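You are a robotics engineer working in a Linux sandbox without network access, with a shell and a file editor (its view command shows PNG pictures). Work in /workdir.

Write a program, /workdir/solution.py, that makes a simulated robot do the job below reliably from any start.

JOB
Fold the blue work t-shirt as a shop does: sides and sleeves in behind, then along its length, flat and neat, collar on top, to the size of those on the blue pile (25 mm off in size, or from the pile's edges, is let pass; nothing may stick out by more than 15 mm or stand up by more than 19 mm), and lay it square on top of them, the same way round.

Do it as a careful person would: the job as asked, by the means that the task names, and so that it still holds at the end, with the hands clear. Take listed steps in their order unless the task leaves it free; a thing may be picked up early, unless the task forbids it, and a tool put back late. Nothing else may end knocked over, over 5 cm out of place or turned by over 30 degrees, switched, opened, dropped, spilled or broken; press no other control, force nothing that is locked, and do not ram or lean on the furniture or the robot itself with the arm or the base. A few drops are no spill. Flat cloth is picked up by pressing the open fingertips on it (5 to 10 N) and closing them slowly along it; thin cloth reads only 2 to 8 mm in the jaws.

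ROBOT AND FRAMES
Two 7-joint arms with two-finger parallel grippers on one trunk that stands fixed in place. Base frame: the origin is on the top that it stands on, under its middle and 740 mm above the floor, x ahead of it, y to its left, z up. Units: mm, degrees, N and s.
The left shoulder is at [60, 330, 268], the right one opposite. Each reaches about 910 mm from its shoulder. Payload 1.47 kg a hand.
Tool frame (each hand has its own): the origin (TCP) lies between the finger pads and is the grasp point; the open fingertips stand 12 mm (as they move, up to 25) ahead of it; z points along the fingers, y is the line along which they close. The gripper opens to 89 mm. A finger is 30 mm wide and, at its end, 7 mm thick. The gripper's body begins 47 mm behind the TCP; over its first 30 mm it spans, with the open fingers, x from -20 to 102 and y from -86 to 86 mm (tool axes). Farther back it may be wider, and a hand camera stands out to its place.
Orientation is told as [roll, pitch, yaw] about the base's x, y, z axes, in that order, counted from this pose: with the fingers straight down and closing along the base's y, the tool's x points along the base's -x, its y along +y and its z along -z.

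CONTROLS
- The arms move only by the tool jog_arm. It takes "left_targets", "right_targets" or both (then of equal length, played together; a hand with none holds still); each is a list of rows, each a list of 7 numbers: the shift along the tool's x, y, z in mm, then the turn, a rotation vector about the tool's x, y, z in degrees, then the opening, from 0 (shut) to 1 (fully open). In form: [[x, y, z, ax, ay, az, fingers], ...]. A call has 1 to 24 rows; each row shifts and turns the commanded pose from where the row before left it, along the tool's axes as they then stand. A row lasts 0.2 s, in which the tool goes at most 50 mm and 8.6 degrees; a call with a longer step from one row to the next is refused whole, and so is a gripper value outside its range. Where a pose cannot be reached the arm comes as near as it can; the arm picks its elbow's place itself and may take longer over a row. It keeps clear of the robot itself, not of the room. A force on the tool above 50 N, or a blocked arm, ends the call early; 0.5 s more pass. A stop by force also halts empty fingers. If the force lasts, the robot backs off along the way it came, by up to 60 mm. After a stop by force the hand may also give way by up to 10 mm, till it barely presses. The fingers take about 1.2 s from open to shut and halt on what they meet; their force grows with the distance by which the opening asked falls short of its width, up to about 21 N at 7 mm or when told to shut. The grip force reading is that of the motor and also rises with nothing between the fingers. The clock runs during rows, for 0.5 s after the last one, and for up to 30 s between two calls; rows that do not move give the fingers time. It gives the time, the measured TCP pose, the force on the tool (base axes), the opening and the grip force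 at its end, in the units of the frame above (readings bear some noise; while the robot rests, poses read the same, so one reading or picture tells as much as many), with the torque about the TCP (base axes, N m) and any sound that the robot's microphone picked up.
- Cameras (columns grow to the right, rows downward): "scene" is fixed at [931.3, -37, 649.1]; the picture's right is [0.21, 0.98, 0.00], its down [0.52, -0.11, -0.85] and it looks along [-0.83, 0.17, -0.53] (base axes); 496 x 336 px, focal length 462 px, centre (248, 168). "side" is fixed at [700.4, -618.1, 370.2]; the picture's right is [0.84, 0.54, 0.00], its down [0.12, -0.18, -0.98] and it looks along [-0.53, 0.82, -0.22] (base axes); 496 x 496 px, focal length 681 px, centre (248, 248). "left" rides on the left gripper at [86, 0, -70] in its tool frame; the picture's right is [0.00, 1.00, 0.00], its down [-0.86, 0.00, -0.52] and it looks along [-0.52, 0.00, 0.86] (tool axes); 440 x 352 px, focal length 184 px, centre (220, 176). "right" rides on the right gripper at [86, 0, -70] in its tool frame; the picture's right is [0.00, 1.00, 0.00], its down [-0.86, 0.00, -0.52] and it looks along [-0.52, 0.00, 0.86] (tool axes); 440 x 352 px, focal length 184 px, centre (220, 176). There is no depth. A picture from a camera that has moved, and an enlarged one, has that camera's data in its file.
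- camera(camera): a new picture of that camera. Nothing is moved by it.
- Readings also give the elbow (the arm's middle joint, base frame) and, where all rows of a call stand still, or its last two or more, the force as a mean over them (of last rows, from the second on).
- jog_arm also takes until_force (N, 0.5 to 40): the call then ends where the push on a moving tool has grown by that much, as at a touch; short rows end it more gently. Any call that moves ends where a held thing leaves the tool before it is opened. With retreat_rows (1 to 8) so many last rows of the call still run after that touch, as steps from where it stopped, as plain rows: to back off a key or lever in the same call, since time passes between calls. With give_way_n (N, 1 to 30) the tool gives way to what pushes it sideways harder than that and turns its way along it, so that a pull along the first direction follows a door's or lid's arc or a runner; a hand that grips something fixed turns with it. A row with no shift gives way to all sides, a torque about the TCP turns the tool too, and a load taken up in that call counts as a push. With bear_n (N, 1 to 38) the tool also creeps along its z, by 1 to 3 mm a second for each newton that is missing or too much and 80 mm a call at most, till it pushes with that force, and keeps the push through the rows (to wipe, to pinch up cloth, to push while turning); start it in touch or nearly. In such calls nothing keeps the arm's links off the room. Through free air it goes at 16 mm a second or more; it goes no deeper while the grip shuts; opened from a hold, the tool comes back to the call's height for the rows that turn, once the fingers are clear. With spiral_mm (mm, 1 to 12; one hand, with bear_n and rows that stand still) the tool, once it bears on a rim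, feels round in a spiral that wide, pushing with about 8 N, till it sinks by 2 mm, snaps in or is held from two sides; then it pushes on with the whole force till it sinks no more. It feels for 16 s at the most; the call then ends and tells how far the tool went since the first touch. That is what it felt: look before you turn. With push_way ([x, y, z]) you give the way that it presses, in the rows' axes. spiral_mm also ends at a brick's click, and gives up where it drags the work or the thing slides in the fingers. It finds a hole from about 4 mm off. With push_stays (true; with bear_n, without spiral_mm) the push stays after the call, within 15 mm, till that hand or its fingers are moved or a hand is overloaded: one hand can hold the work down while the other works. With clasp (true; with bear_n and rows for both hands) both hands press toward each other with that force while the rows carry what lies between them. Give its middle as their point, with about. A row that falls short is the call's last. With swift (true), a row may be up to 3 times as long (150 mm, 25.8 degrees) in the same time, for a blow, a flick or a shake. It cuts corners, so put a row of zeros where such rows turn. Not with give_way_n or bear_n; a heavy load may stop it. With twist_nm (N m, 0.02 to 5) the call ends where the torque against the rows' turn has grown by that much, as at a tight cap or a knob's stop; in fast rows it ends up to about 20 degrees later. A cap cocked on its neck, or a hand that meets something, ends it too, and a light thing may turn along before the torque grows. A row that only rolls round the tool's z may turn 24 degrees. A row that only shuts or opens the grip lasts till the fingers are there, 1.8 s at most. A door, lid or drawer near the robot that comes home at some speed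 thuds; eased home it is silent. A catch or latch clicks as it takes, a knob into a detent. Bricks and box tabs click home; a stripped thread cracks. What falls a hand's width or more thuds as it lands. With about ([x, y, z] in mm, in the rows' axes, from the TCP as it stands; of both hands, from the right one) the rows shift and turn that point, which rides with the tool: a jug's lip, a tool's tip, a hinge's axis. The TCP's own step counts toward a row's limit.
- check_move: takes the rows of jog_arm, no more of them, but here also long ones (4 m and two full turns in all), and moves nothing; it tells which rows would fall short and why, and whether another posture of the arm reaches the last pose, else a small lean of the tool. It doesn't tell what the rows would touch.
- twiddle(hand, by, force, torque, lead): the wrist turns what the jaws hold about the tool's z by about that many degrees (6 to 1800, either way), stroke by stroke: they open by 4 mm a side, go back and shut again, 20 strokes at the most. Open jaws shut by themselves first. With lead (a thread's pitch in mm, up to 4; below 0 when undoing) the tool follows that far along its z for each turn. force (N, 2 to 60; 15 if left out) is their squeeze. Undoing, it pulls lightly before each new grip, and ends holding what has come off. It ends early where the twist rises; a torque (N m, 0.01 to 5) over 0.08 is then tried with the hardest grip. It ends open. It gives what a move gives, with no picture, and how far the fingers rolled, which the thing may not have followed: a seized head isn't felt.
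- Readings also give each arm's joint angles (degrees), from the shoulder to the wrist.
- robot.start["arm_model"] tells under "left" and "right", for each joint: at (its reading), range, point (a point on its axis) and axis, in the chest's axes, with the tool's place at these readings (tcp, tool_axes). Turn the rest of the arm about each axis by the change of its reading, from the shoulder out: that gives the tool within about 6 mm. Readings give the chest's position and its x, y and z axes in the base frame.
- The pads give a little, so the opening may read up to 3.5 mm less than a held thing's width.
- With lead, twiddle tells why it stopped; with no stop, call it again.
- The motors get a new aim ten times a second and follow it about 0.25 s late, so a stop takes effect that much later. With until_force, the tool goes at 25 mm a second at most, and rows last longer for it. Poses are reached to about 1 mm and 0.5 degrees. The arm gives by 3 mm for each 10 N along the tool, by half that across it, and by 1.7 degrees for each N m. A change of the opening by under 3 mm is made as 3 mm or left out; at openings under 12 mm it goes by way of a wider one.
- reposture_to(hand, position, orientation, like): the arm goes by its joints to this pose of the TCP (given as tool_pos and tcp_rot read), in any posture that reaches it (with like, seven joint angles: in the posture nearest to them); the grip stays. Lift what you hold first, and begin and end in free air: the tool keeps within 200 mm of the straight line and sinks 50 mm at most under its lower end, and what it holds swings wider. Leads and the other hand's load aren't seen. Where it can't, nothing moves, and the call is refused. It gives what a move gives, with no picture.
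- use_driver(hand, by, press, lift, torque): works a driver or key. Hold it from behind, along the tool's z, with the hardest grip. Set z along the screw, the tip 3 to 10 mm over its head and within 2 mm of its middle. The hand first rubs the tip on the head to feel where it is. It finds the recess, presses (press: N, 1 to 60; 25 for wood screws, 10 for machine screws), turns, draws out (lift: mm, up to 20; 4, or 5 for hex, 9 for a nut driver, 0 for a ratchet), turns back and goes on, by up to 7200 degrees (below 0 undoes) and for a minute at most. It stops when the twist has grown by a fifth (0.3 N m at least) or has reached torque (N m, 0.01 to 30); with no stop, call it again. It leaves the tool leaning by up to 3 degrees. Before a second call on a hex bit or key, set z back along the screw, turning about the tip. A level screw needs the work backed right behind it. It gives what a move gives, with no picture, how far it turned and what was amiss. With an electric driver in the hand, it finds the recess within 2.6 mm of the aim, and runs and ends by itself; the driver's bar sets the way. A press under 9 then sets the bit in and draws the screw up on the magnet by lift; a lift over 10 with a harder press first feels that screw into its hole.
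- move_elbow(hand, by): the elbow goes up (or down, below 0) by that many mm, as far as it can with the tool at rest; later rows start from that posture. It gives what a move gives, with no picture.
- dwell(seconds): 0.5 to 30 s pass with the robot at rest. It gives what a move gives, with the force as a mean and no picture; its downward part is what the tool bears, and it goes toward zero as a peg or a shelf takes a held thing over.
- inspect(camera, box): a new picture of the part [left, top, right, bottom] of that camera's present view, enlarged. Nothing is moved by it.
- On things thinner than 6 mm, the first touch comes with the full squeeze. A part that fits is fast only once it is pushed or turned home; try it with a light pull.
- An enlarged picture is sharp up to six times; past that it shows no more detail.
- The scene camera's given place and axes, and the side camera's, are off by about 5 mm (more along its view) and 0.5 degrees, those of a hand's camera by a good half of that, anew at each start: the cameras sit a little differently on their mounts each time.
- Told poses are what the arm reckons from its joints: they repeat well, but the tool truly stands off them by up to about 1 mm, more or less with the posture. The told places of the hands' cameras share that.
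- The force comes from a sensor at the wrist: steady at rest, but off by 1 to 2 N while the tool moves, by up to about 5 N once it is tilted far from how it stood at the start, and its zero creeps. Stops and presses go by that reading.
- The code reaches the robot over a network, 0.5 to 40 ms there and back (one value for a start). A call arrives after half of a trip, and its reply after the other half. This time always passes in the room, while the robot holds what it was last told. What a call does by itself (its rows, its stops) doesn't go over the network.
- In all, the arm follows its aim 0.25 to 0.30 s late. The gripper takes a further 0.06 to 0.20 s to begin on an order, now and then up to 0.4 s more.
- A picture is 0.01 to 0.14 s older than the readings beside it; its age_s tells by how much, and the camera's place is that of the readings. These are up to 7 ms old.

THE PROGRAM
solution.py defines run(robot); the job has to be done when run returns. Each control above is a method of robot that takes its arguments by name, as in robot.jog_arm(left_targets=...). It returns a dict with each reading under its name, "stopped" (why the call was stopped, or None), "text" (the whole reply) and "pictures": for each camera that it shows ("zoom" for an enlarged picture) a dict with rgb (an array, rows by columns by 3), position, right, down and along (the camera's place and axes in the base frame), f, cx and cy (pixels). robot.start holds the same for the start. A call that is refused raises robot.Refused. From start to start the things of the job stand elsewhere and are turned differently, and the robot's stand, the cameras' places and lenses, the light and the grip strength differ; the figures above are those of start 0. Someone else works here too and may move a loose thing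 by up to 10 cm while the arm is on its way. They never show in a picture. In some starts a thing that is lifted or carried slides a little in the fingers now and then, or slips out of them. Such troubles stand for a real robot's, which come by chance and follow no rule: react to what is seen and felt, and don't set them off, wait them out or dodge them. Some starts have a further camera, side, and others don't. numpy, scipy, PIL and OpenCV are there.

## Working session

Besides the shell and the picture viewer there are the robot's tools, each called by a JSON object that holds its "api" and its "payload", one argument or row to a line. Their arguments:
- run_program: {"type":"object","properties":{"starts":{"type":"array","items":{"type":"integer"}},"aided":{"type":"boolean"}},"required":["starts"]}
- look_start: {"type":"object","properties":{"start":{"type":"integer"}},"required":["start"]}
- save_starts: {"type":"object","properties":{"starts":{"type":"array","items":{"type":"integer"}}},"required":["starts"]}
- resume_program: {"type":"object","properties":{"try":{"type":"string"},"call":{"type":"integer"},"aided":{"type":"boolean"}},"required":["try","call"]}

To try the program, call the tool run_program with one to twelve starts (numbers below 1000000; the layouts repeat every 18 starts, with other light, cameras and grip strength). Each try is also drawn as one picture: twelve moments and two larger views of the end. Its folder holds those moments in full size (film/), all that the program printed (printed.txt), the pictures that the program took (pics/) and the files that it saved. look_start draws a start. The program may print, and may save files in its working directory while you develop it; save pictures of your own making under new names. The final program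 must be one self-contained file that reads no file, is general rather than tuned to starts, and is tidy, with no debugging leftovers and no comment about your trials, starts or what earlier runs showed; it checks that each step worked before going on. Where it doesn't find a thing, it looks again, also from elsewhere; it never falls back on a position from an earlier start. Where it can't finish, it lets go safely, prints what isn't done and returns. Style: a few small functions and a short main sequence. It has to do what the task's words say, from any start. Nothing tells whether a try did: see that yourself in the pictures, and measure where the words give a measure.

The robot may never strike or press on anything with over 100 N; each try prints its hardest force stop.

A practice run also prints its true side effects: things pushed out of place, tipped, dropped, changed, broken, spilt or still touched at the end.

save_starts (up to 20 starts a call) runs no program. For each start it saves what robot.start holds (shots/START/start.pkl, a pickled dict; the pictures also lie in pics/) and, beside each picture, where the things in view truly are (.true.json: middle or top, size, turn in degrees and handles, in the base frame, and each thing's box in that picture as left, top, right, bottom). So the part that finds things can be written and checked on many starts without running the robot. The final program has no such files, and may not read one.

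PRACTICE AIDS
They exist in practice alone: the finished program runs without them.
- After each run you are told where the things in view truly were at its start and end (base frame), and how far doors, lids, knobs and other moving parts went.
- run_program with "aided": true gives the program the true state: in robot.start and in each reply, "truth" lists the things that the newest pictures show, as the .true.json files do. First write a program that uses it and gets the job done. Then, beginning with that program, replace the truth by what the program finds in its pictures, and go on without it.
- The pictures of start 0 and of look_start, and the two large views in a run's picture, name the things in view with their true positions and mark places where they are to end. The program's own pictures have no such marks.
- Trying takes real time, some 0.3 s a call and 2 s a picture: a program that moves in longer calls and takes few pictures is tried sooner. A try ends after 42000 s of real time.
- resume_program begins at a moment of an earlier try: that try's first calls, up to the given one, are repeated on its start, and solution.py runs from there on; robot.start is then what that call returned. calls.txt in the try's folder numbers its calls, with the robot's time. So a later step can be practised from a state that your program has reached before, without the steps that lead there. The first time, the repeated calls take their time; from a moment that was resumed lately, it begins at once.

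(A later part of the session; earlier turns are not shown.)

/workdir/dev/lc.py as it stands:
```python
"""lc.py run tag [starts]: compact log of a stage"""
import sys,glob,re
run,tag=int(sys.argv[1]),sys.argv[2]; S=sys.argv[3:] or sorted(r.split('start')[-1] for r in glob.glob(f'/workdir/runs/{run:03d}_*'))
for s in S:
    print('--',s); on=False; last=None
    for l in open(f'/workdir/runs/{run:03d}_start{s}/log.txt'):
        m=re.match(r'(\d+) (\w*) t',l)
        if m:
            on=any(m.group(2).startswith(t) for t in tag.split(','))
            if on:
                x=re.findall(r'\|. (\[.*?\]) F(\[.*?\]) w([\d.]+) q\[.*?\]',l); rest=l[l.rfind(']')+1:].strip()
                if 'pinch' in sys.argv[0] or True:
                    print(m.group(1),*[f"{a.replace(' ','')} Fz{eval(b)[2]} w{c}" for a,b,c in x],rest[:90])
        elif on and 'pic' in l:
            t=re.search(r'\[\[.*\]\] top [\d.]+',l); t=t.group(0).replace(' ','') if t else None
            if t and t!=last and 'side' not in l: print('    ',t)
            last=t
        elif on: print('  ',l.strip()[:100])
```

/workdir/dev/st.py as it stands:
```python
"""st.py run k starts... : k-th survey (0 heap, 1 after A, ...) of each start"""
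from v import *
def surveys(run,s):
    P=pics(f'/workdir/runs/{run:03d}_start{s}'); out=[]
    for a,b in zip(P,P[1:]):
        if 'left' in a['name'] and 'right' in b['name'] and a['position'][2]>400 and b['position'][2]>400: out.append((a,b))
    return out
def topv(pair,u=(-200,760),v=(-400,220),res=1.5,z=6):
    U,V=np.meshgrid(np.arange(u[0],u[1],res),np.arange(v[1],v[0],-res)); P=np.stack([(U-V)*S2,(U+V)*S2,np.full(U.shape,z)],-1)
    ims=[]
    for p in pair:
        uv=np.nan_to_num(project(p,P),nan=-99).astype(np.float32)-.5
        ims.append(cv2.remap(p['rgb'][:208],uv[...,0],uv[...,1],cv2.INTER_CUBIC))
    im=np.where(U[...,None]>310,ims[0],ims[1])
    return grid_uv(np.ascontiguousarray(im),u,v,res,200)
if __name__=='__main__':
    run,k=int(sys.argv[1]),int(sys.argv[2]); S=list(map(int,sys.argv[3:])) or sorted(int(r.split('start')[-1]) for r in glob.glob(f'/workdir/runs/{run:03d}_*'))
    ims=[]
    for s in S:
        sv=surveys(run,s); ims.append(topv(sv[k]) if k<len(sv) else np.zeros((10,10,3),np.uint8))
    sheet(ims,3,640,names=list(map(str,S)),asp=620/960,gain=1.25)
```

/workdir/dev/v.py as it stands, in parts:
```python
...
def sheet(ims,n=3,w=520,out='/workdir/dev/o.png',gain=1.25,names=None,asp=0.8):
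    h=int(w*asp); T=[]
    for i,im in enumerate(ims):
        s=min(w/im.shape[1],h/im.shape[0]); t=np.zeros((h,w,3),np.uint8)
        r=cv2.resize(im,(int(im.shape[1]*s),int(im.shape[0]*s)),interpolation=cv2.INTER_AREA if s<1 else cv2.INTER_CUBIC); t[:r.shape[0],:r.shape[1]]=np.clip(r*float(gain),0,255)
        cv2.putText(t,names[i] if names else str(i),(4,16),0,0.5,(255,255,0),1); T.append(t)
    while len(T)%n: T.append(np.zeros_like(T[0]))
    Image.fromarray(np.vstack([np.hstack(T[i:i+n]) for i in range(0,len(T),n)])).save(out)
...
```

View /workdir/dev/o1.png

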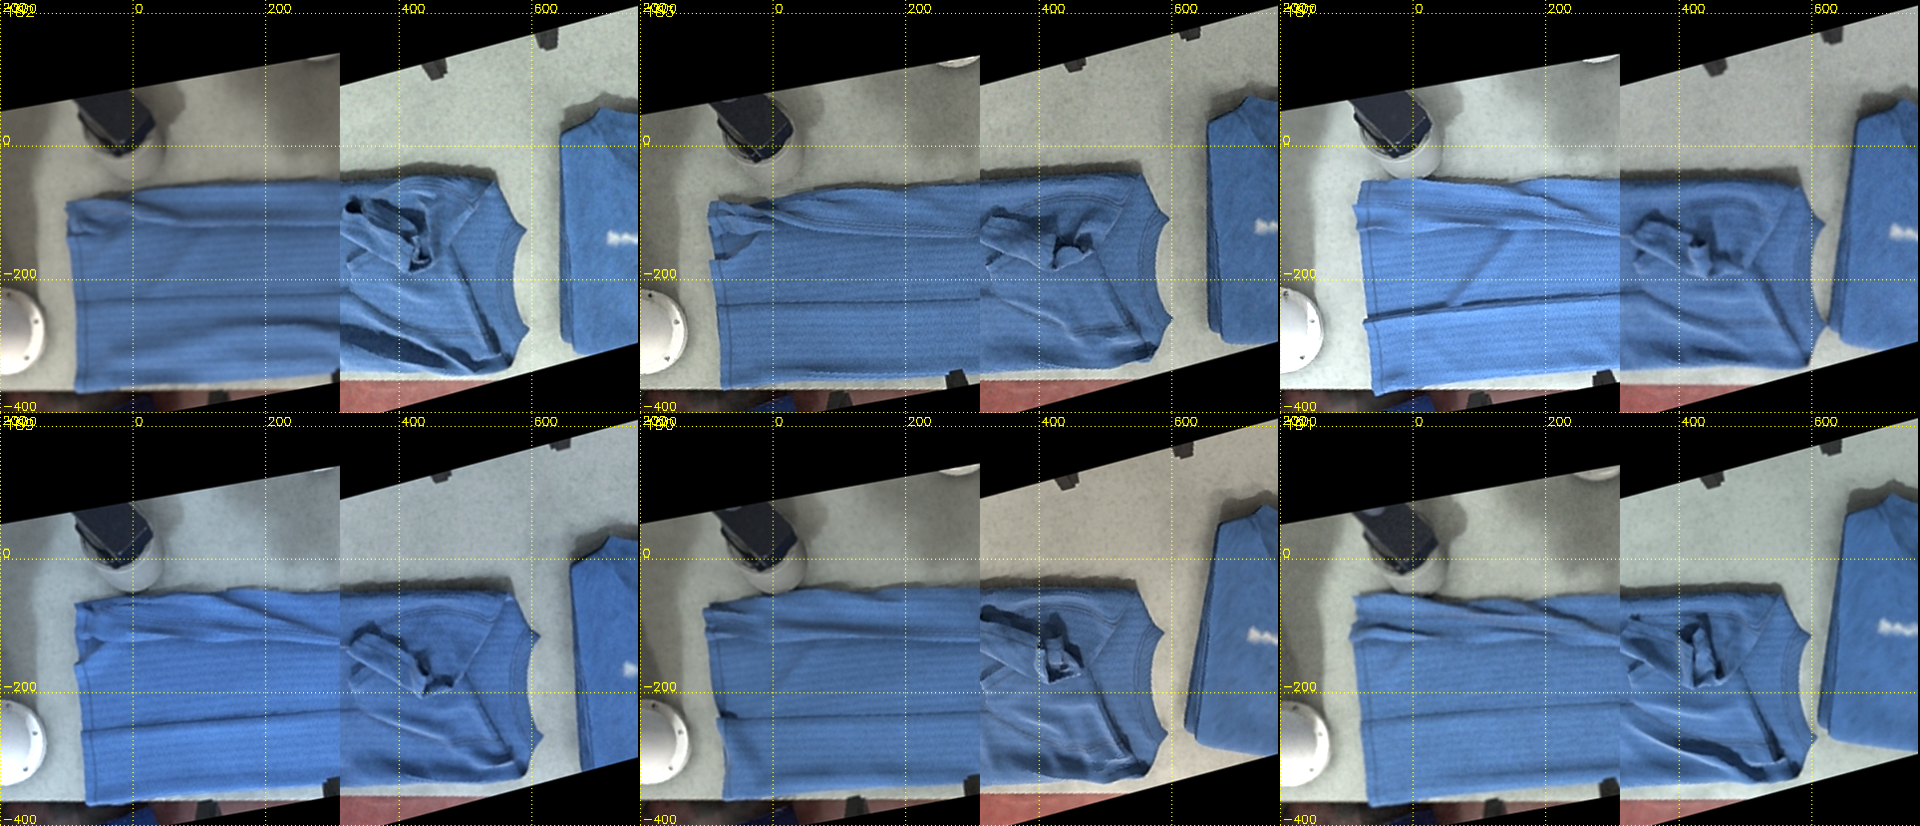

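```bash
cd /workdir/dev; python3 - <<'E'
from st import *
S=[180,182,183,187,189,190,191]
ims=[topv(surveys(20,s)[-1],u=(0,600),v=(-400,50),res=1,z=14) for s in S]
sheet(ims,4,480,names=list(map(str,S)),asp=.75,gain=1.25,out='o1.png')
E
python3 lc.py 20 fold_length,lay_on 183 187 190 182| cut -c1-150
```

```text
-- 183
61 [536,-63,120] Fz0.2 w39.7 [204,-320,314] Fz0.0 w40.0 
62 [536,-63,120] Fz0.3 w39.7 [552,-297,120] Fz-0.4 w40.0 
     [[-77,-234,8],[-79,-96,13],[443,-144,16],[467,-120,6],[578,-192,2]]top36.0
65 [535,-63,7] Fz0.1 w35.6 [552,-299,8] Fz1.0 w36.0 
66 [537,-80,3] Fz7.3 w4.7 [554,-284,8] Fz6.5 w6.5 
67 [625,-67,286] Fz-0.4 w4.7 [640,-278,284] Fz-0.5 w5.3 
     [[181,-221,8],[180,-71,15],[566,-132,156],[611,-116,206],[672,-180,284]]top303.0
70 [160,-102,19] Fz1.6 w4.3 [176,-311,20] Fz3.9 w5.3 
     [[154,-212,7],[175,-73,17],[233,-156,5],[199,-168,17],[204,-213,38]]top58.0
73 [160,-103,19] Fz0.6 w44.3 [176,-310,20] Fz0.5 w44.0 
74 [161,-108,113] Fz0.3 w44.3 [171,-320,113] Fz-0.3 w44.3 
97 [194,-87,120] Fz0.2 w88.7 [205,-320,314] Fz-0.3 w88.7 
98 [194,-88,120] Fz0.2 w88.7 [195,-334,120] Fz-0.1 w88.7 
     [[154,-212,6],[176,-70,18],[233,-156,5],[199,-168,17],[202,-209,41]]top57.0
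101 [193,-88,22] Fz0.3 w62.0 [195,-333,21] Fz-0.3 w62.3 
102 [193,-112,9] Fz4.3 w7.8 [198,-311,11] Fz8.9 w8.1 
103 [790,-244,290] Fz0.0 w6.8 [586,-246,283] Fz-0.3 w6.8 
     [[539,-177,11],[814,-230,281],[723,-272,188],[690,-211,155],[692,-255,273]]top320.0
106 [789,-19,56] Fz1.4 w6.8 [585,-21,56] Fz1.3 w6.8 
     [[535,-178,11],[808,-46,43],[742,-107,40],[705,-63,40],[691,-30,58]]top94.0
109 [789,-19,55] Fz0.5 w62.9 [584,-22,55] Fz0.8 w62.0 
110 [786,-19,151] Fz0.3 w62.9 [567,-26,145] Fz-0.4 w62.3 
111 [786,-19,150] Fz0.5 w62.9 [252,-301,220] Fz-0.2 w62.3 
-- 187
61 [568,-74,120] Fz0.3 w39.7 [204,-319,314] Fz0.2 w40.3 
62 [568,-75,120] Fz-0.1 w39.7 [577,-299,121] Fz0.1 w40.3 
     [[-61,-259,8],[-68,-93,19],[448,-148,19],[478,-110,5],[598,-194,2]]top46.0
65 [568,-74,7] Fz0.3 w35.6 [579,-299,11] Fz7.0 w36.0 
66 [562,-82,4] Fz7.5 w4.0 [573,-291,10] Fz7.2 w1.9 
   TROUBLE fold_length the shoulders were not caught
74 [568,-77,119] Fz-0.1 w26.4 [204,-320,314] Fz0.1 w26.7 
75 [568,-76,120] Fz-0.1 w26.4 [576,-300,120] Fz0.5 w26.7 
     [[-61,-257,8],[-66,-91,19],[452,-149,19],[482,-112,5],[602,-194,2]]top46.0
78 [568,-76,7] Fz0.0 w35.6 [576,-301,11] Fz5.9 w35.3 
79 [562,-86,4] Fz8.1 w4.3 [571,-294,10] Fz8.1 w4.7 
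80 [623,-78,286] Fz-0.6 w4.0 [630,-293,283] Fz-0.3 w4.0 
     [[174,-228,8],[167,-61,19],[549,-167,153],[593,-108,214],[658,-185,252]]top300.0
83 [150,-96,19] Fz1.0 w4.0 [161,-309,18] Fz4.5 w4.0 
     [[165,-223,6],[160,-65,7],[197,-160,8],[301,-264,8],[181,-198,24]]top41.0
86 [150,-97,19] Fz0.1 w44.0 [161,-309,17] Fz0.6 w44.0 
87 [151,-103,114] Fz-0.1 w44.0 [157,-313,112] Fz0.2 w44.0 
88 [561,1,300] Fz-0.1 w44.0 [157,-313,111] Fz0.1 w44.0 
110 [172,-57,120] Fz-0.2 w88.7 [205,-319,314] Fz0.2 w88.7 
111 [172,-58,120] Fz-0.2 w88.7 [181,-312,120] Fz0.3 w88.7 
     [[168,-224,7],[158,-68,8],[198,-161,9],[301,-264,8],[162,-194,15]]top75.0
114 [173,-58,21] Fz-0.3 w70.7 [180,-311,21] Fz0.3 w70.7 
115 [163,-60,9] Fz9.6 w4.7 [177,-306,12] Fz13.3 w14.9 
116 [782,-281,313] Fz-0.5 w2.8 [529,-256,314] Fz-0.7 w8.4 
     [[612,-261,287],[470,-173,8],[731,-222,161],[559,-271,178],[639,-242,283]]top343.0
119 [810,-14,56] Fz1.0 w2.8 [561,13,61] Fz5.1 w8.4 
     [[641,-8,55],[489,-141,13],[759,-163,47],[579,-110,52],[675,6,52]]top97.0
122 [810,-14,56] Fz0.1 w71.3 [562,14,63] Fz0.2 w70.7 
123 [808,-14,151] Fz0.0 w71.3 [543,14,145] Fz0.1 w70.7 
124 [808,-14,151] Fz0.0 w71.3 [250,-299,219] Fz0.6 w70.7 
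-- 190
67 [548,-90,120] Fz0.7 w40.4 [205,-319,314] Fz-0.2 w40.4 
68 [548,-90,120] Fz0.6 w40.4 [556,-278,120] Fz-0.5 w40.4 
     [[-78,-241,21],[-90,-104,20],[445,-136,32],[462,-129,5],[574,-192,2]]top47.0
71 [548,-89,7] Fz0.2 w35.2 [555,-278,8] Fz0.1 w35.5 
72 [545,-104,3] Fz5.5 w4.8 [554,-265,5] Fz6.1 w3.6 
73 [625,-96,287] Fz-0.3 w3.1 [630,-265,282] Fz-1.7 w3.1 
     [[175,-214,21],[167,-78,19],[525,-175,158],[593,-119,219],[650,-189,284]]top310.0
76 [122,-115,20] Fz1.2 w3.1 [131,-286,18] Fz1.4 w3.1 
     [[146,-214,8],[146,-83,17],[168,-108,5],[131,-248,1],[149,-207,29]]top45.0
79 [122,-115,19] Fz1.0 w44.9 [131,-286,18] Fz1.2 w43.9 
80 [123,-121,113] Fz0.2 w44.9 [126,-295,111] Fz-0.5 w44.4 
103 [150,-77,120] Fz0.1 w88.8 [205,-319,314] Fz-0.8 w88.8 
104 [150,-78,120] Fz0.6 w88.8 [155,-323,120] Fz-0.5 w88.8 
     [[148,-222,10],[143,-91,17],[164,-116,5],[134,-257,1],[151,-210,30]]top51.0
107 [151,-77,22] Fz0.3 w52.8 [155,-323,22] Fz-0.3 w53.2 
108 [143,-79,8] Fz10.1 w6.8 [152,-317,10] Fz8.1 w5.2 
109 [751,-259,305] Fz-0.6 w4.8 [510,-228,307] Fz-1.1 w2.9 
     [[537,-220,53],[733,-262,303],[689,-269,228],[460,-199,101],[622,-240,164]]top329.0
112 [788,-11,57] Fz1.3 w4.8 [546,26,57] Fz1.2 w2.9 
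     [[544,-206,56],[771,-14,56],[717,-75,67],[501,-134,1],[645,-105,42]]top98.0
115 [788,-11,57] Fz0.6 w53.2 [546,25,55] Fz-1.0 w53.5 
116 [784,-10,152] Fz0.3 w53.2 [529,27,145] Fz-0.9 w53.5 
117 [784,-10,151] Fz0.5 w53.2 [249,-299,221] Fz-0.1 w53.5 
-- 182
61 [527,-71,120] Fz-0.1 w39.4 [204,-319,314] Fz0.0 w39.4 
62 [528,-71,120] Fz-0.2 w39.4 [541,-310,120] Fz-0.3 w39.4 
     [[-80,-233,8],[-85,-110,19],[426,-150,27],[469,-128,5],[573,-206,2]]top37.0
65 [528,-70,7] Fz0.2 w35.4 [541,-309,7] Fz6.6 w35.7 
66 [530,-87,3] Fz6.9 w5.1 [542,-297,8] Fz6.9 w6.1 
67 [624,-77,286] Fz-0.7 w4.4 [634,-290,284] Fz-1.6 w5.1 
     [[184,-209,8],[179,-87,20],[556,-177,170],[593,-125,238],[667,-197,248]]top303.0
70 [162,-102,19] Fz1.2 w4.1 [175,-316,19] Fz3.6 w5.1 
     [[163,-204,6],[170,-91,6],[204,-163,6],[150,-151,6],[202,-221,40]]top43.0
73 [163,-102,18] Fz0.5 w43.9 [175,-316,18] Fz-0.2 w43.9 
74 [163,-108,113] Fz-0.3 w43.9 [169,-324,111] Fz-0.4 w43.9 
97 [197,-87,121] Fz-0.2 w88.7 [204,-320,314] Fz-0.1 w88.7 
98 [197,-87,120] Fz-0.2 w88.7 [197,-323,120] Fz-0.5 w88.7 
     [[163,-204,7],[170,-93,12],[203,-162,6],[148,-151,8],[203,-218,41]]top53.0
101 [198,-86,22] Fz0.0 w70.7 [197,-324,22] Fz-0.1 w71.1 
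102 [189,-90,12] Fz13.8 w9.2 [193,-319,14] Fz5.9 w5.4 
103 [250,-86,118] Fz-0.7 w8.5 [248,-320,120] Fz-0.6 w0.0 stopped in row 4 (right hand): the held thing left the tool; the commanded pose is now the
     [[193,-166,17],[245,-81,96],[247,-153,63],[201,-120,41],[230,-210,75]]top139.0
   TROUBLE lay_on_pile stopped in row 4 (right hand): the held thing left the tool; the commanded pose 
```

View /workdir/dev/o1.png

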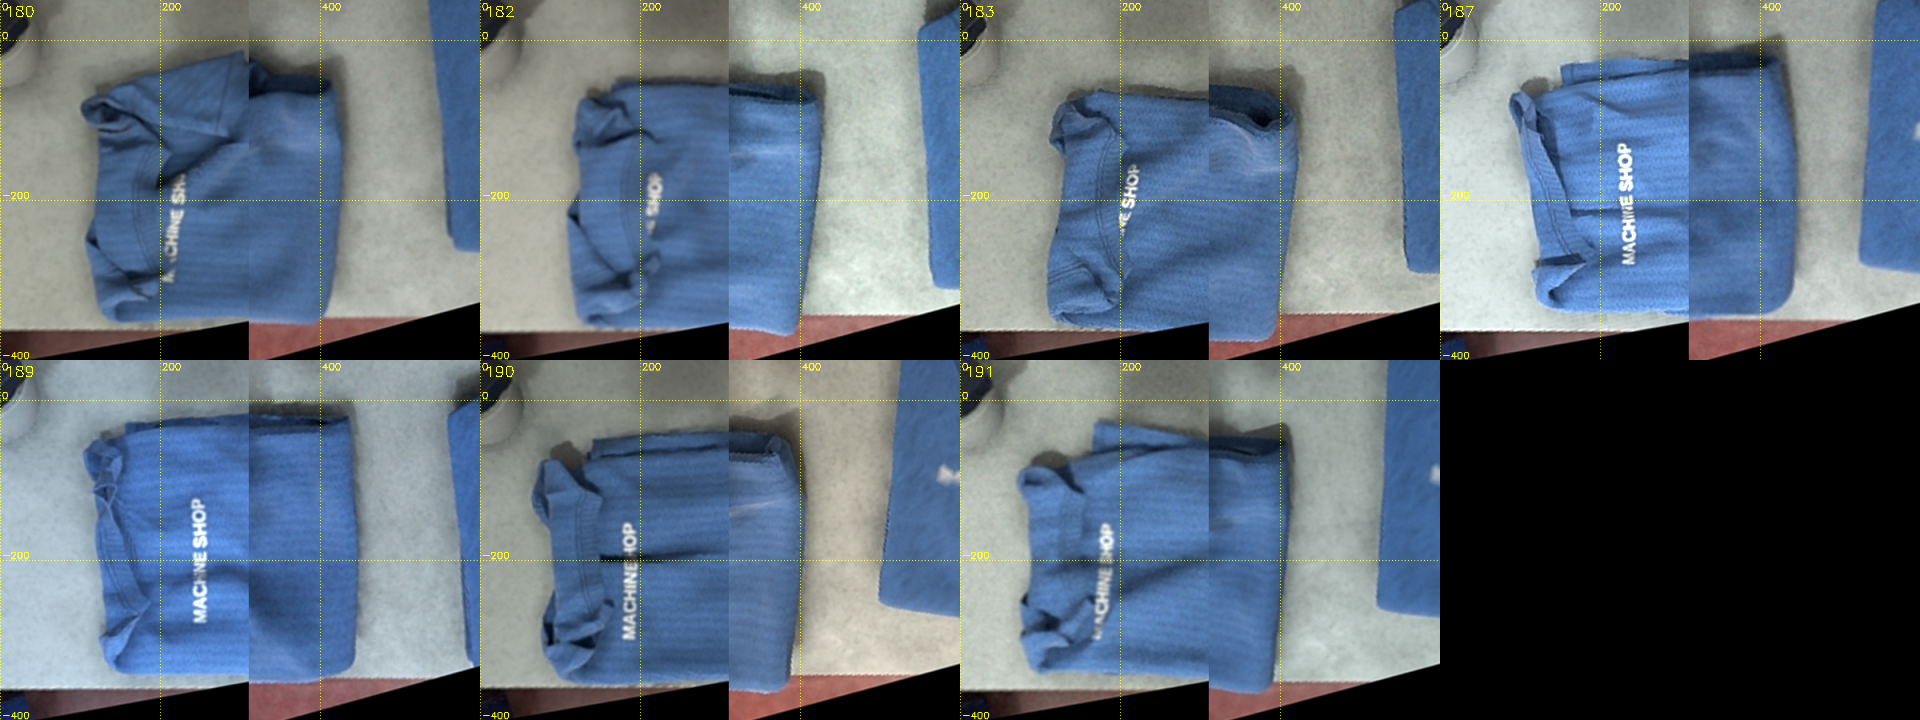

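```bash
cd /workdir/dev; grep -n "^def \|^V\b\|^V =" src/main_faceup.py; sed -n '/^V = /,/^$/p' src/main_faceup.py; sed -n '/^def fold_/,$p' src/main_faceup.py; ls ../runs | tr '\n' ' '
```

```text
21:V = dict(rise=0, tip=6, tension=24, narrower=16, near=58, far=46, extra=12, kink=10, twist=0, tilt=4, longer=-2,
31:def unit(degrees):
35:def heading(way):
39:def wrap(degrees):
43:def facing(yaw, lean=(0, 0)):
49:def tips_at(place, height, axes, opening=None):
54:def overreach(hand, pose):
62:def back_lean(hand, place, way):
201:def is_blue(colours):
206:def largest(mask):
280:def find_print(colours, mask):
292:def find_pile(arms, known=None):
301:def find_shirt(arms, pile):
317:def heap_corners(heap):
336:def approach(arms, spots, shirt, pile, swivels):
347:def pinch(arms, spots, opening=0.4, force=7, thickness=1.5):
356:def carry(arms, stations, step=48):
363:def release(arms, away=(0, 0)):
370:def abreast(right, way, span, height, left_axes, right_axes, rise=0):
378:def setback(pile):
384:def spread(arms, heap, pile):
416:def fold_side(arms, shirt, pile, sign, lines, end=None):
443:def fold_wall_side(arms, shirt, pile):
448:def fold_front_side(arms, shirt, pile):
457:def astride(right, height, way, span, leans, tilt=0, kink=0, roll=0):
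466:def drape(pile, span, tilt):
485:def shortfall(pile, tilt):
491:def nudge_pile(arms, shirt, pile):
507:def lay_on_pile(arms, shirt, pile):
548:def next_step(shirt, pile):
562:def check_result(arms, pile):
570:def let_go(arms):
577:def run(robot):
V = dict(rise=0, tip=6, tension=24, narrower=16, near=58, far=46, extra=12, kink=10, twist=0, tilt=4, longer=-2,
         bias=4, top=332, step=48, nudge=38, hang=5, last=0, regrip=5, open=0.6, roll=0)

def fold_side(arms, shirt, pile, sign, lines, end=None):
    """Lifts a side along its fold line, so that it hangs down, and lays the line down with the side beneath.

    `lines` tells how far across the fold line lies at the hem and at the shoulder; it ends up where it was, or
    with its hem end at `end`.
    """
    hem = shirt.at(shirt.end(-1, lines[0] - 15 * sign) + 20, lines[0])
    shoulder = shirt.at(shirt.end(1, lines[1]) - 20, lines[1])
    span, start_way = np.linalg.norm(shoulder - hem), heading(shoulder - hem)
    end, way = (hem, start_way) if end is None else (end, AXIS)
    ahead, inward, taut = unit(way), unit(way - 90 * sign), span + V['tension']
    spots = {'right': (hem, facing(start_way, back_lean('right', hem, start_way))), 'left': (shoulder, facing(start_way))}
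    approach(arms, spots, shirt, pile, {'left': 25, 'right': 0})
    if not pinch(arms, spots):
        raise Trouble('the side was not caught')

    def station(right, way, span, height, lean=0):
        left_lean = lean * inward + back_lean('left', right + span * ahead - 5 * lean * inward, way)
        right_lean = (sign < 0) * lean * inward + back_lean('right', right, way)
        return abreast(right, way, span, height, facing(way, left_lean), facing(way - (sign > 0) * lean / 3, right_lean))
    carry(arms, [station(hem + 10 * ahead + 40 * inward, start_way, (span + taut) / 2, 60),
                 station(end + 15 * ahead + 228 * inward, way, taut, 245),
                 station(end + 11 * ahead + 145 * inward, way, taut, 147, 8),
                 station(end + 6 * ahead + 42 * inward, way, taut, 25, 20), station(end, way, span + V['last'], 6, 20)])
    release(arms)


def fold_wall_side(arms, shirt, pile):
    half = (pile.width - V['narrower']) / 2
    fold_side(arms, shirt, pile, 1, (half - 4, half - 4), np.array([-78, -64]) + setback(pile))


def fold_front_side(arms, shirt, pile):
    shirt.align([1], -420, 0)
    edge = np.median(shirt.side(1, np.linspace(-400, 0, 21)))
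    line = edge - (pile.width - V['narrower'])
    fold_side(arms, shirt, pile, -1, (line + 2, line))


# ---------------------------------------------------------------- folding it along its length, onto the pile

def astride(right, height, way, span, leans, tilt=0, kink=0, roll=0):
    """A station with the fold line running from the right fingertips, tilted up; the hands lean along it."""
    line = Rotation.from_euler('ZYX', [way, -tilt, roll], degrees=True).as_matrix()
    left = np.array([*right, height]) + span * line[:, 0]
    swung = Rotation.from_euler('z', kink, degrees=True).as_matrix()
    return {'left': tips_at(left[:2], left[2], line @ facing(0, (leans[0], 0))),
            'right': tips_at(right, height, swung @ line @ facing(0, (leans[1], 0)))}


def drape(pile, span, tilt):
    """Stations that unroll the hanging shirt from the pile's collar end to its folded end.

    The tilt keeps the right hand, which is at the end of its reach, farther back than the left.
    """
    end = pile.at(26 - pile.length / 2, (pile.width - V['narrower']) / 2 - V['near'] + V['bias'])
    stations = []
    for height, share, slope, twist in ((V['top'] - span / 2 * unit(tilt)[1], 1, 90, 1), (240, 0.9, 85, 0.7),
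                                        (160, 0.7, 80, 0.5), (70, 0.4, 75, 0.5), (0, 0, 90, 0.4)):
        (cos, sin), oblique, back = unit(slope), unit(tilt * share)[1], unit(pile.way + tilt * share)
        line = unit(pile.way - 90) + oblique * (1 - cos) * back
        right = end + height * (1 - cos) * back
        kink = twist * np.clip(heading(right - BASE['right']) - heading(line), -V['kink'], V['kink'])
        stations.append(astride(right, PILE_TOP + 17 + height * sin, heading(line), span,
                                (15 + twist * V['twist'], 58 + twist * V['extra']), np.degrees(np.arcsin(oblique * sin)), kink,
                                V['roll'] * max(0, 1 - height / 140)))
    return stations


def shortfall(pile, tilt):
    """By how much the right hand falls short at the beginning and at the end of the drape."""
    stations = drape(pile, 150, tilt)
    return overreach('right', stations[0]['right']), overreach('right', stations[-1]['right'])


def nudge_pile(arms, shirt, pile):
    """Pushes the pile a little toward the right arm."""
    first, last = shortfall(pile, V['tilt'])
    along = np.clip(1.2 * (first - last), -110, 110)
    travel = min(pile.budget, max(first, last) + 5) * (1 + (along / 200) ** 2)
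    pile.budget = 0
    start, end = pile.at(along, -pile.width / 2 - 50), pile.at(along, -pile.width / 2 - 28 + travel)
    way = pile.way - 90
    leans = [facing(way, lean * unit(heading(start - BASE['left']))) for lean in range(0, 40, 2)]
    axes = next((axes for axes in leans if overreach('left', tips_at(start, 8, axes)) < -5), leans[-1])
    arms.reposture('left', tips_at(start, 130, axes))
    arms.move(step=30, left=[tips_at(start, 8, axes, 0.15)])
    arms.move(step=10, left=[tips_at(end, 8, axes)])
    arms.move(left=[tips_at(end + 20 * unit(way), 20, axes), tips_at(end + 20 * unit(way), 140, axes)])


def lay_on_pile(arms, shirt, pile):
    """Lifts the strip across its middle, so that both halves hang down, and drapes it onto the pile."""
    shirt.align([-1, 1], -420, 0)
    fold = shirt.end(1, np.arange(-100, 100, 4)).max() - pile.length - V['longer']
    lanes = fold + np.linspace(-30, 30, 7)
    wall, front = np.median(shirt.side(1, lanes)), np.median(shirt.side(-1, lanes))
    span = pile.width - V['narrower'] - V['near'] - V['far']
    across = (wall + front + span + V['far'] - V['near']) / 2
    right, way = shirt.at(fold, across), shirt.way - 90
    spots = {'right': (right, facing(way, 12 * unit(way))), 'left': (right + span * unit(way), facing(way, -20 * unit(way)))}
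    arms.reposture('left', tips_at((540, -200), 200, facing(way)), 10)
    approach(arms, spots, shirt, pile, {'left': 25, 'right': 22})
    if not any(pinch(arms, spots, opening, 8, 5.5) for opening in (V['open'], V['open'] + 0.1)):
        print('not all layers were caught')

    right = right + (right @ unit(way + 180) + 220) * unit(way)
    way += 2
    carry(arms, [astride(right, 9, way, span + 2, (-20, 12))])
    leans = 15, 58
    right = right + 4 * unit(way)
    for hand, lean in (('right', leans[1]), ('left', leans[0])):
        arms.set_fingers([hand], 0.26)
        arms.move(**{hand: [astride(right, V['regrip'] + 15 * unit(lean)[1], way, span - 2, leans)[hand]]})
        arms.set_fingers([hand], 0)

    span += V['hang'] - 2
    tilt = next((tilt for tilt in range(20) if shortfall(pile, tilt)[0] < 0), 20)
    first, *rest = drape(pile, span, tilt)
    carry(arms, [astride(right + (20, 0), 130, way + 8, span, leans), astride(right + (70, 0), 270, way + 28, span, leans),
                 astride((400, -130), 400, -10, span, leans)])
    carry(arms, [astride((520, -20), 405, 0, span, leans), first])
    carry(arms, rest, V['step'])
    arms.set_fingers(HANDS, 0.3)
    back, aside = unit(pile.way + 180), unit(pile.way + 90)
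    arms.move(**{hand: [(arms.pose(hand)[0] + [*(25 * back + 6 * aside), 12], None, None),
                        (arms.pose(hand)[0] + [*(35 * back + 30 * aside), 90], None, None)] for hand in HANDS})
    arms.move(right=[tips_at((400, -300), 220, facing(0, (40, 0)))])


# ---------------------------------------------------------------- the job

def next_step(shirt, pile):
    """What is to be done next, going by how the shirt lies."""
    if shirt.origin is None:
        return spread
    lanes = np.linspace(-200, 60, 14)
    if np.median(shirt.side(1, lanes)) > 200:
        return fold_wall_side
    if np.median(shirt.side(-1, lanes)) < -180:
        return fold_front_side
    if pile.budget and max(shortfall(pile, V['tilt'])) > 0:
        return nudge_pile
    return lay_on_pile


def check_result(arms, pile):
    colours = arms.look('left', pile.at(160, 0), 500, PILE_TOP + 12)
    mask = largest(is_blue(colours) & pile.covers(PLACES, 120))
    along, across = pile.local(PLACES[mask])
    over = [along.max() - pile.length / 2, -along.min() - pile.length / 2, across.max() - pile.width / 2, -across.min() - pile.width / 2]
    print('over', np.round(over), find_print(colours, mask))


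def let_go(arms):
    holding = [hand for hand in HANDS if arms.holds(hand)]
    if holding:
        arms.move(**{hand: [tips_at(np.clip(arms.tips(hand)[:2], (-100, -200), (900, 100)), 60, arms.pose(hand)[1])] for hand in holding})
    release(arms)


def run(robot):
    arms, pile, troubles = Arms(robot), None, 0
    for _ in range(9):
        try:
            pile = find_pile(arms, pile)
            shirt = find_shirt(arms, pile)
            step = next_step(shirt, pile)
            step(arms, shirt, pile)
            if step is lay_on_pile:
                return check_result(arms, pile)
        except Trouble as trouble:
            print(trouble)
            troubles += 1
            let_go(arms)
            if troubles > 1:
                break
    print('Not done')
002_start2 003_start2 004_start2 005_start2 005_start7 005_start8 005_start9 006_start9 007_start0 007_start1 007_start13 007_start2 007_start3 007_start7 007_start8 007_start9 008_start9 009_start13 010_start13 010_start2 010_start5 010_start6 010_start9 011_start1 011_start11 011_start13 011_start14 011_start15 011_start2 011_start3 011_start4 011_start5 011_start7 011_start8 011_start9 012_start2 013_start7 014_start7 015_start7 016_start7 017_start0 017_start10 017_start12 017_start13 017_start16 017_start2 017_start3 017_start4 017_start5 017_start6 017_start7 017_start9 018_start0 018_start1 018_start11 018_start14 018_start15 018_start16 018_start2 018_start3 018_start4 018_start7 018_start8 018_start9 019_start9 020_start180 020_start181 020_start182 020_start183 020_start184 020_start186 020_start187 020_start188 020_start189 020_start190 020_start191 020_start193 
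```

```bash
cd /workdir/dev; cat hm.py; python3 st.py 18 3; cp o.png o1.png
```

```text
"""hm.py run starts... : stereo height maps of the finished package"""
from v import *
import re
from scipy import ndimage
def truthpile(r):
    L=[l for l in open(r+'/log.txt') if 'pile[' in l]; m=re.search(r'pile\[(-?\d+), (-?\d+), 29\]/(-?\d+)',L[-1]); return tuple(map(int,m.groups()))
def heightmap(Z,pile,res=1.0,half=(190,220),zs=np.arange(-4,115,1.5),win=9):
    views=[dict(p,rgb=p['rgb'].astype(np.float32).mean(-1)) for p in Z]
    cost=[]
    for z in zs:
        ims=[pileview(p,pile,z,res,half,False) for p in views]; ok=[i>3 for i in ims]
        hs=[]
        for i in ims:
            h=cv2.GaussianBlur(i,(0,0),0.8)-cv2.GaussianBlur(i,(0,0),4); hs.append(h/np.sqrt(cv2.GaussianBlur(h*h,(0,0),4)+0.3))
        num=0;den=0
        for a in range(len(ims)):
            for b in range(a):
                w=cv2.erode((ok[a]&ok[b]).astype(np.uint8),np.ones((13,13))).astype(np.float32)
                num=num+hs[a]*hs[b]*w; den=den+w
        cost.append(cv2.GaussianBlur(num/np.maximum(den,1),(0,0),win/2.5))
    C=np.array(cost)
    # semi-global smoothing
    def sgm(C,axis):
        C=np.moveaxis(C,axis,1); out=np.zeros_like(C)
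        for rng in (range(C.shape[1]),range(C.shape[1]-1,-1,-1)):
            prev=None
            for i in rng:
                c=C[:,i]
                if prev is not None:
                    m=prev.max(0); nb=np.maximum(np.vstack([prev[1:],prev[-1:]]),np.vstack([prev[:1],prev[:-1]]))
                    c=c+np.maximum(np.maximum(prev,nb-0.25),m-4)-m
                out[:,i]+=c; prev=c
        return np.moveaxis(out,1,axis)
    S=sgm(C,1)+sgm(C,2)
    H=ndimage.median_filter(zs[S.argmax(0)],7)
    cols=[]
    u,v,rot=pile; a=np.radians(rot)
    X,Y=np.meshgrid(np.arange(-half[0],half[0],res),np.arange(half[1],-half[1],-res))
    U=u+X*np.cos(a)-Y*np.sin(a); V=v+X*np.sin(a)+Y*np.cos(a)
    P=np.stack([(U-V)*S2,(U+V)*S2,H],-1); best=np.full(H.shape,1e9); col=np.zeros(H.shape+(3,),np.uint8)
    for p in Z:
        uv=np.nan_to_num(project(p,P),nan=-99).astype(np.float32)-.5
        im=cv2.remap(p['rgb'],uv[...,0],uv[...,1],cv2.INTER_CUBIC); d=np.linalg.norm(P-p['position'],axis=-1)+1e4*(cv2.erode(im.sum(-1).astype(np.float32),np.ones((5,5)))<12)
        k=d<best; col[k]=im[k]; best[k]=d[k]
    return H,col,X,Y
def nofingers(p):
    im=p['rgb'].copy(); f=cv2.GaussianBlur(im.astype(np.float32),(0,0),1.5); h=im.shape[0]
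    blue=(f[...,2]-f[...,0])>.16*(f[...,2]+f[...,0]+40)
    m=~blue&(f.max(-1)<95); m[:int(h*.66)]=0
    m=ndimage.binary_dilation(ndimage.binary_opening(m,iterations=3),iterations=12); im=np.maximum(im,1); im[m]=0
    return dict(p,rgb=im,mask=m)
def job(a):
    name,S=a; Z=[nofingers(p) for p in S['Z']]; base=S['base']; pile=(*S['centre'],S['rot'])
    H,col,X,Y=heightmap(Z,pile,1.25,zs=np.arange(-4,base+70,1.5))
    f=col.astype(float); blue=(f[...,2]-f[...,0])>.16*(f[...,2]+f[...,0]+40); blue=ndimage.binary_fill_holes(ndimage.binary_opening(blue,iterations=2))
    m=blue&(H>base+4); core=ndimage.binary_erosion(m,iterations=8)
    c=cv2.applyColorMap(np.clip((H-base)/50*255,0,255).astype(np.uint8),cv2.COLORMAP_TURBO)[...,::-1].copy(); c[~blue]=0
    col=np.clip(col*1.3,0,255).astype(np.uint8); w=S['work']
    q=lambda x,y:(int((x+190)/1.25),int((220-y)/1.25))
    for im in (c,col): cv2.rectangle(im,q(-143,186),q(143,-186),(255,255,255),1)
    K=''
    if w:
        for k in w['own_corners']+[w['neck']]:
            d=UV(k[:2])-S['centre']; a=np.radians(S['rot']); x,y=d@(np.cos(a),np.sin(a)),d@(-np.sin(a),np.cos(a)); cv2.circle(col,q(x,y),3,(255,60,60),-1); K+=f" ({x:.0f},{y:.0f},{k[2]-base:.0f})"
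    return col,c,f"{name} {S['tag']} top {w['top_z']-base if w else 0:.0f} med {np.median(H[core])-base:.0f} p99 {np.percentile(H[core],99)-base:.0f}",K
if __name__=='__main__':
    from multiprocessing import Pool
    J=[]
    for run in sys.argv[1].split(','):
        for r in sorted(glob.glob(f'/workdir/runs/{int(run):03d}_*/stereo.pkl'),key=lambda r:int(r.split('start')[-1].split('/')[0])):
            s=r.split('start')[-1].split('/')[0]
            J+=[(f'{run}/{s}',S) for S in pickle.load(open(r,'rb')) if all((a==s or a==S['tag']) for a in sys.argv[2:3]) or s in sys.argv[2:]]
    cv2.setNumThreads(1)
    R=Pool(2).map(job,J); ims=[];names=[]
    for a,b,n,K in R: ims+=[a,b]; names+=['',n]; print(n,K)
    sheet(ims,6 if len(J)>2 else 4,304,names=names,asp=352/304,gain=1)
```

View /workdir/dev/o1.png

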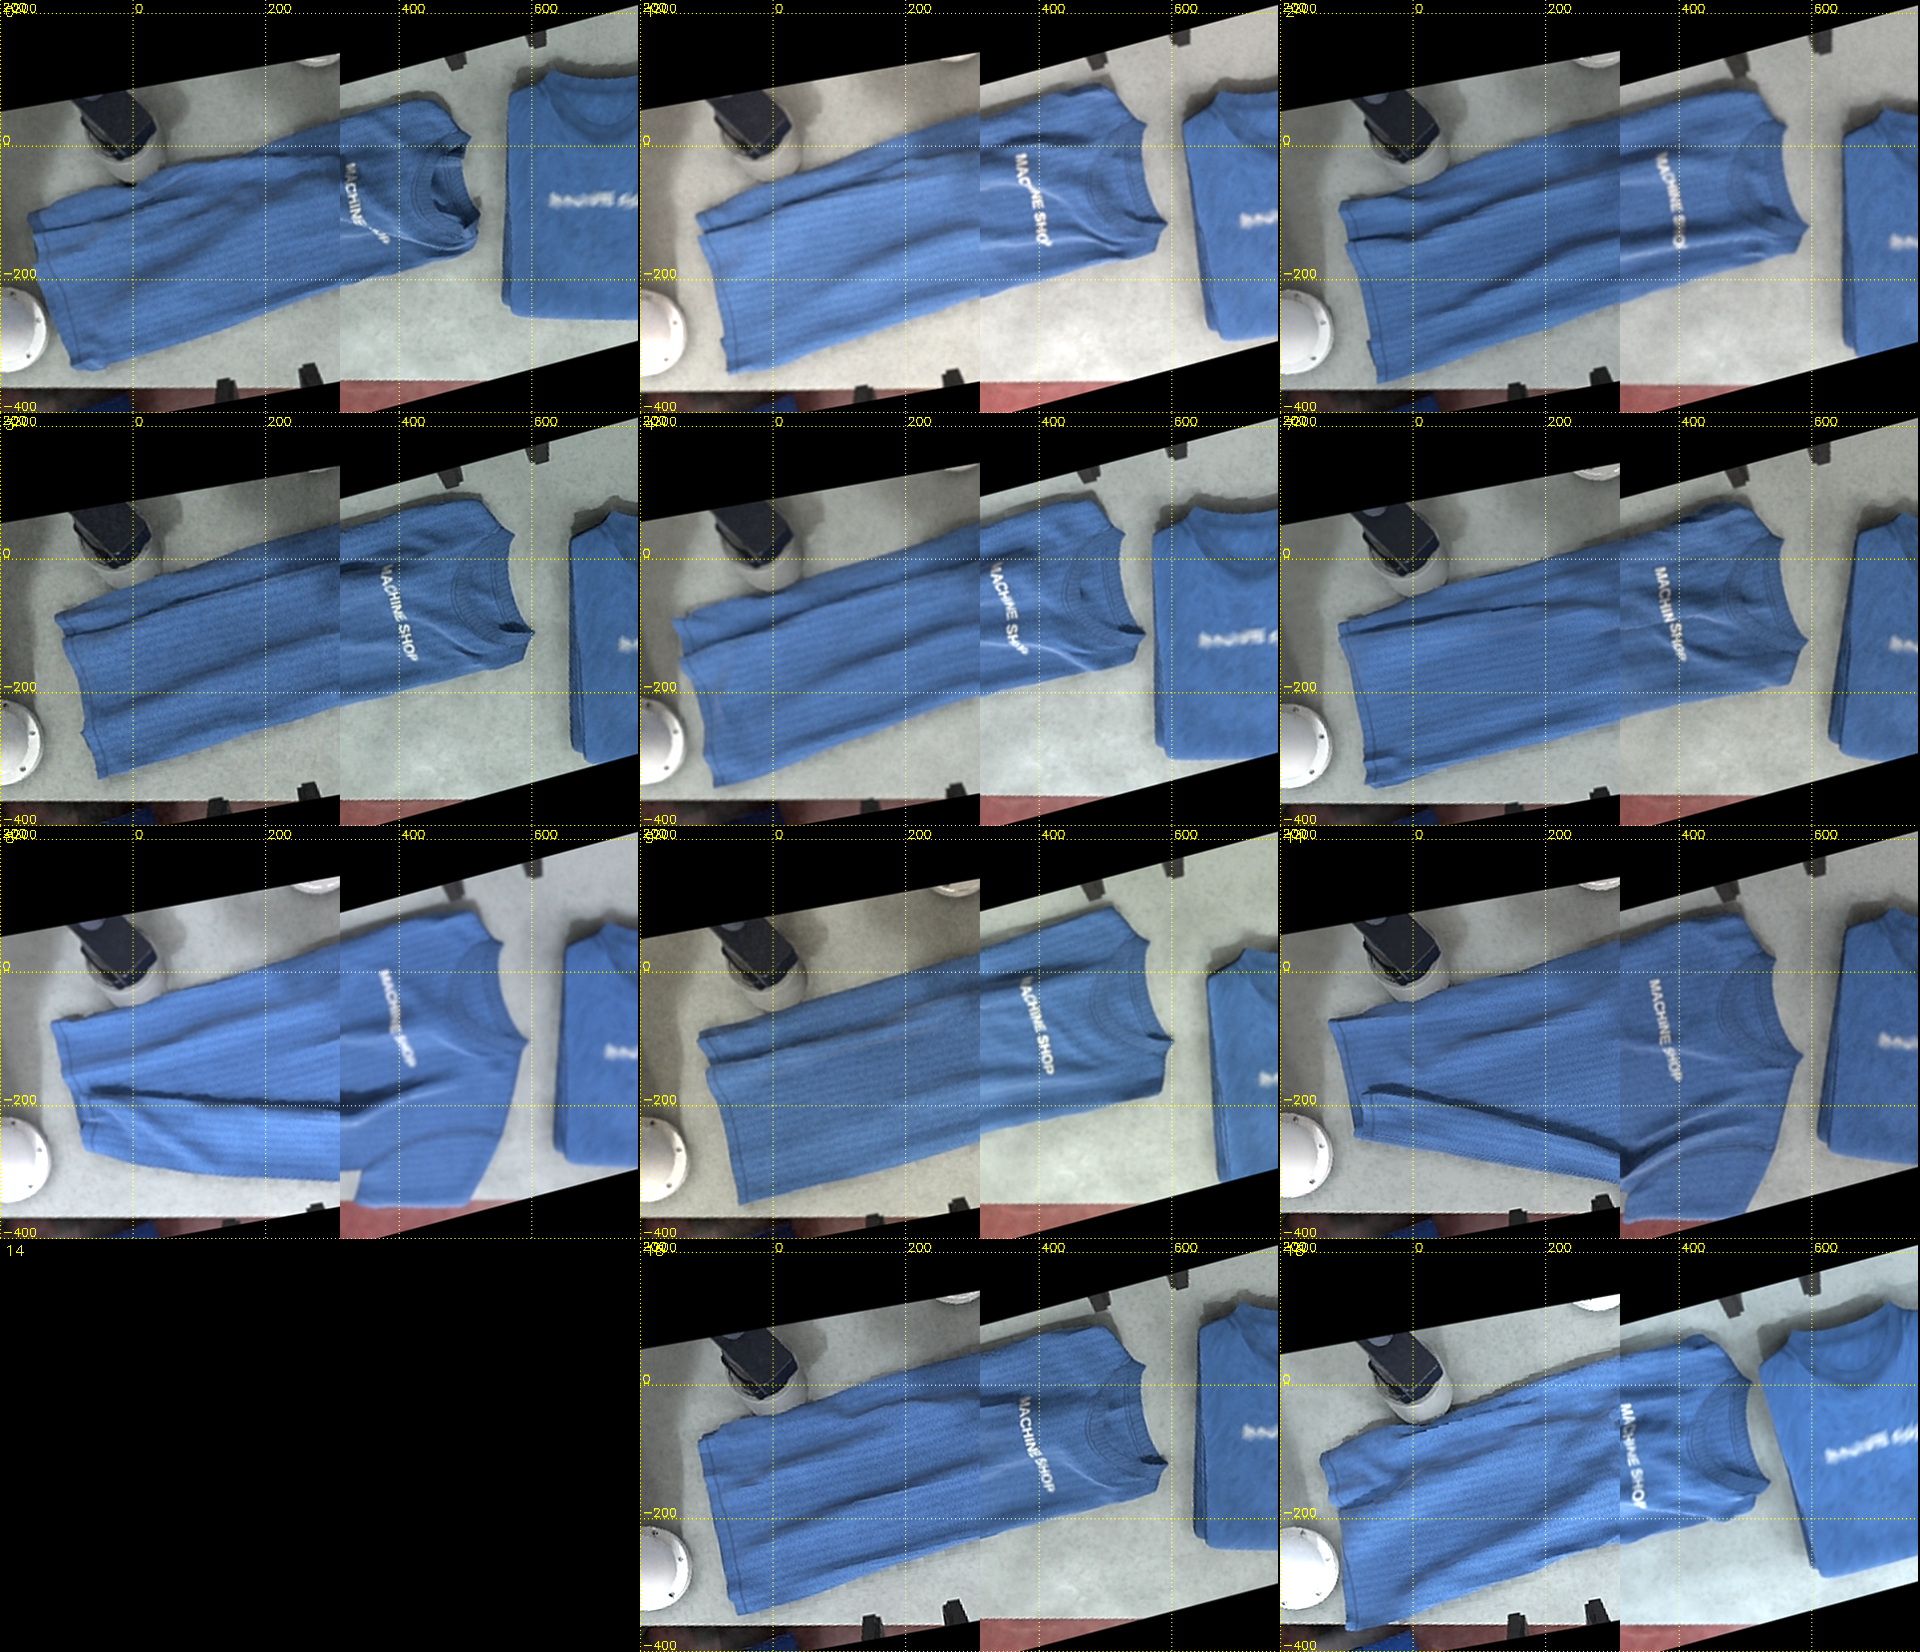

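```bash
cd /workdir/dev; timeout 550 python3 hm.py 18; cp o.png o1.png
```

```text
Traceback (most recent call last):
  File "/workdir/dev/hm.py", line 76, in <module>
    sheet(ims,6 if len(J)>2 else 4,304,names=names,asp=352/304,gain=1)
    ~~~~~^^^^^^^^^^^^^^^^^^^^^^^^^^^^^^^^^^^^^^^^^^^^^^^^^^^^^^^^^^^^^
  File "/workdir/dev/v.py", line 18, in sheet
    Image.fromarray(np.vstack([np.hstack(T[i:i+n]) for i in range(0,len(T),n)])).save(out)
                    ~~~~~~~~~^^^^^^^^^^^^^^^^^^^^^^^^^^^^^^^^^^^^^^^^^^^^^^^^^^
ValueError: need at least one array to concatenate
```

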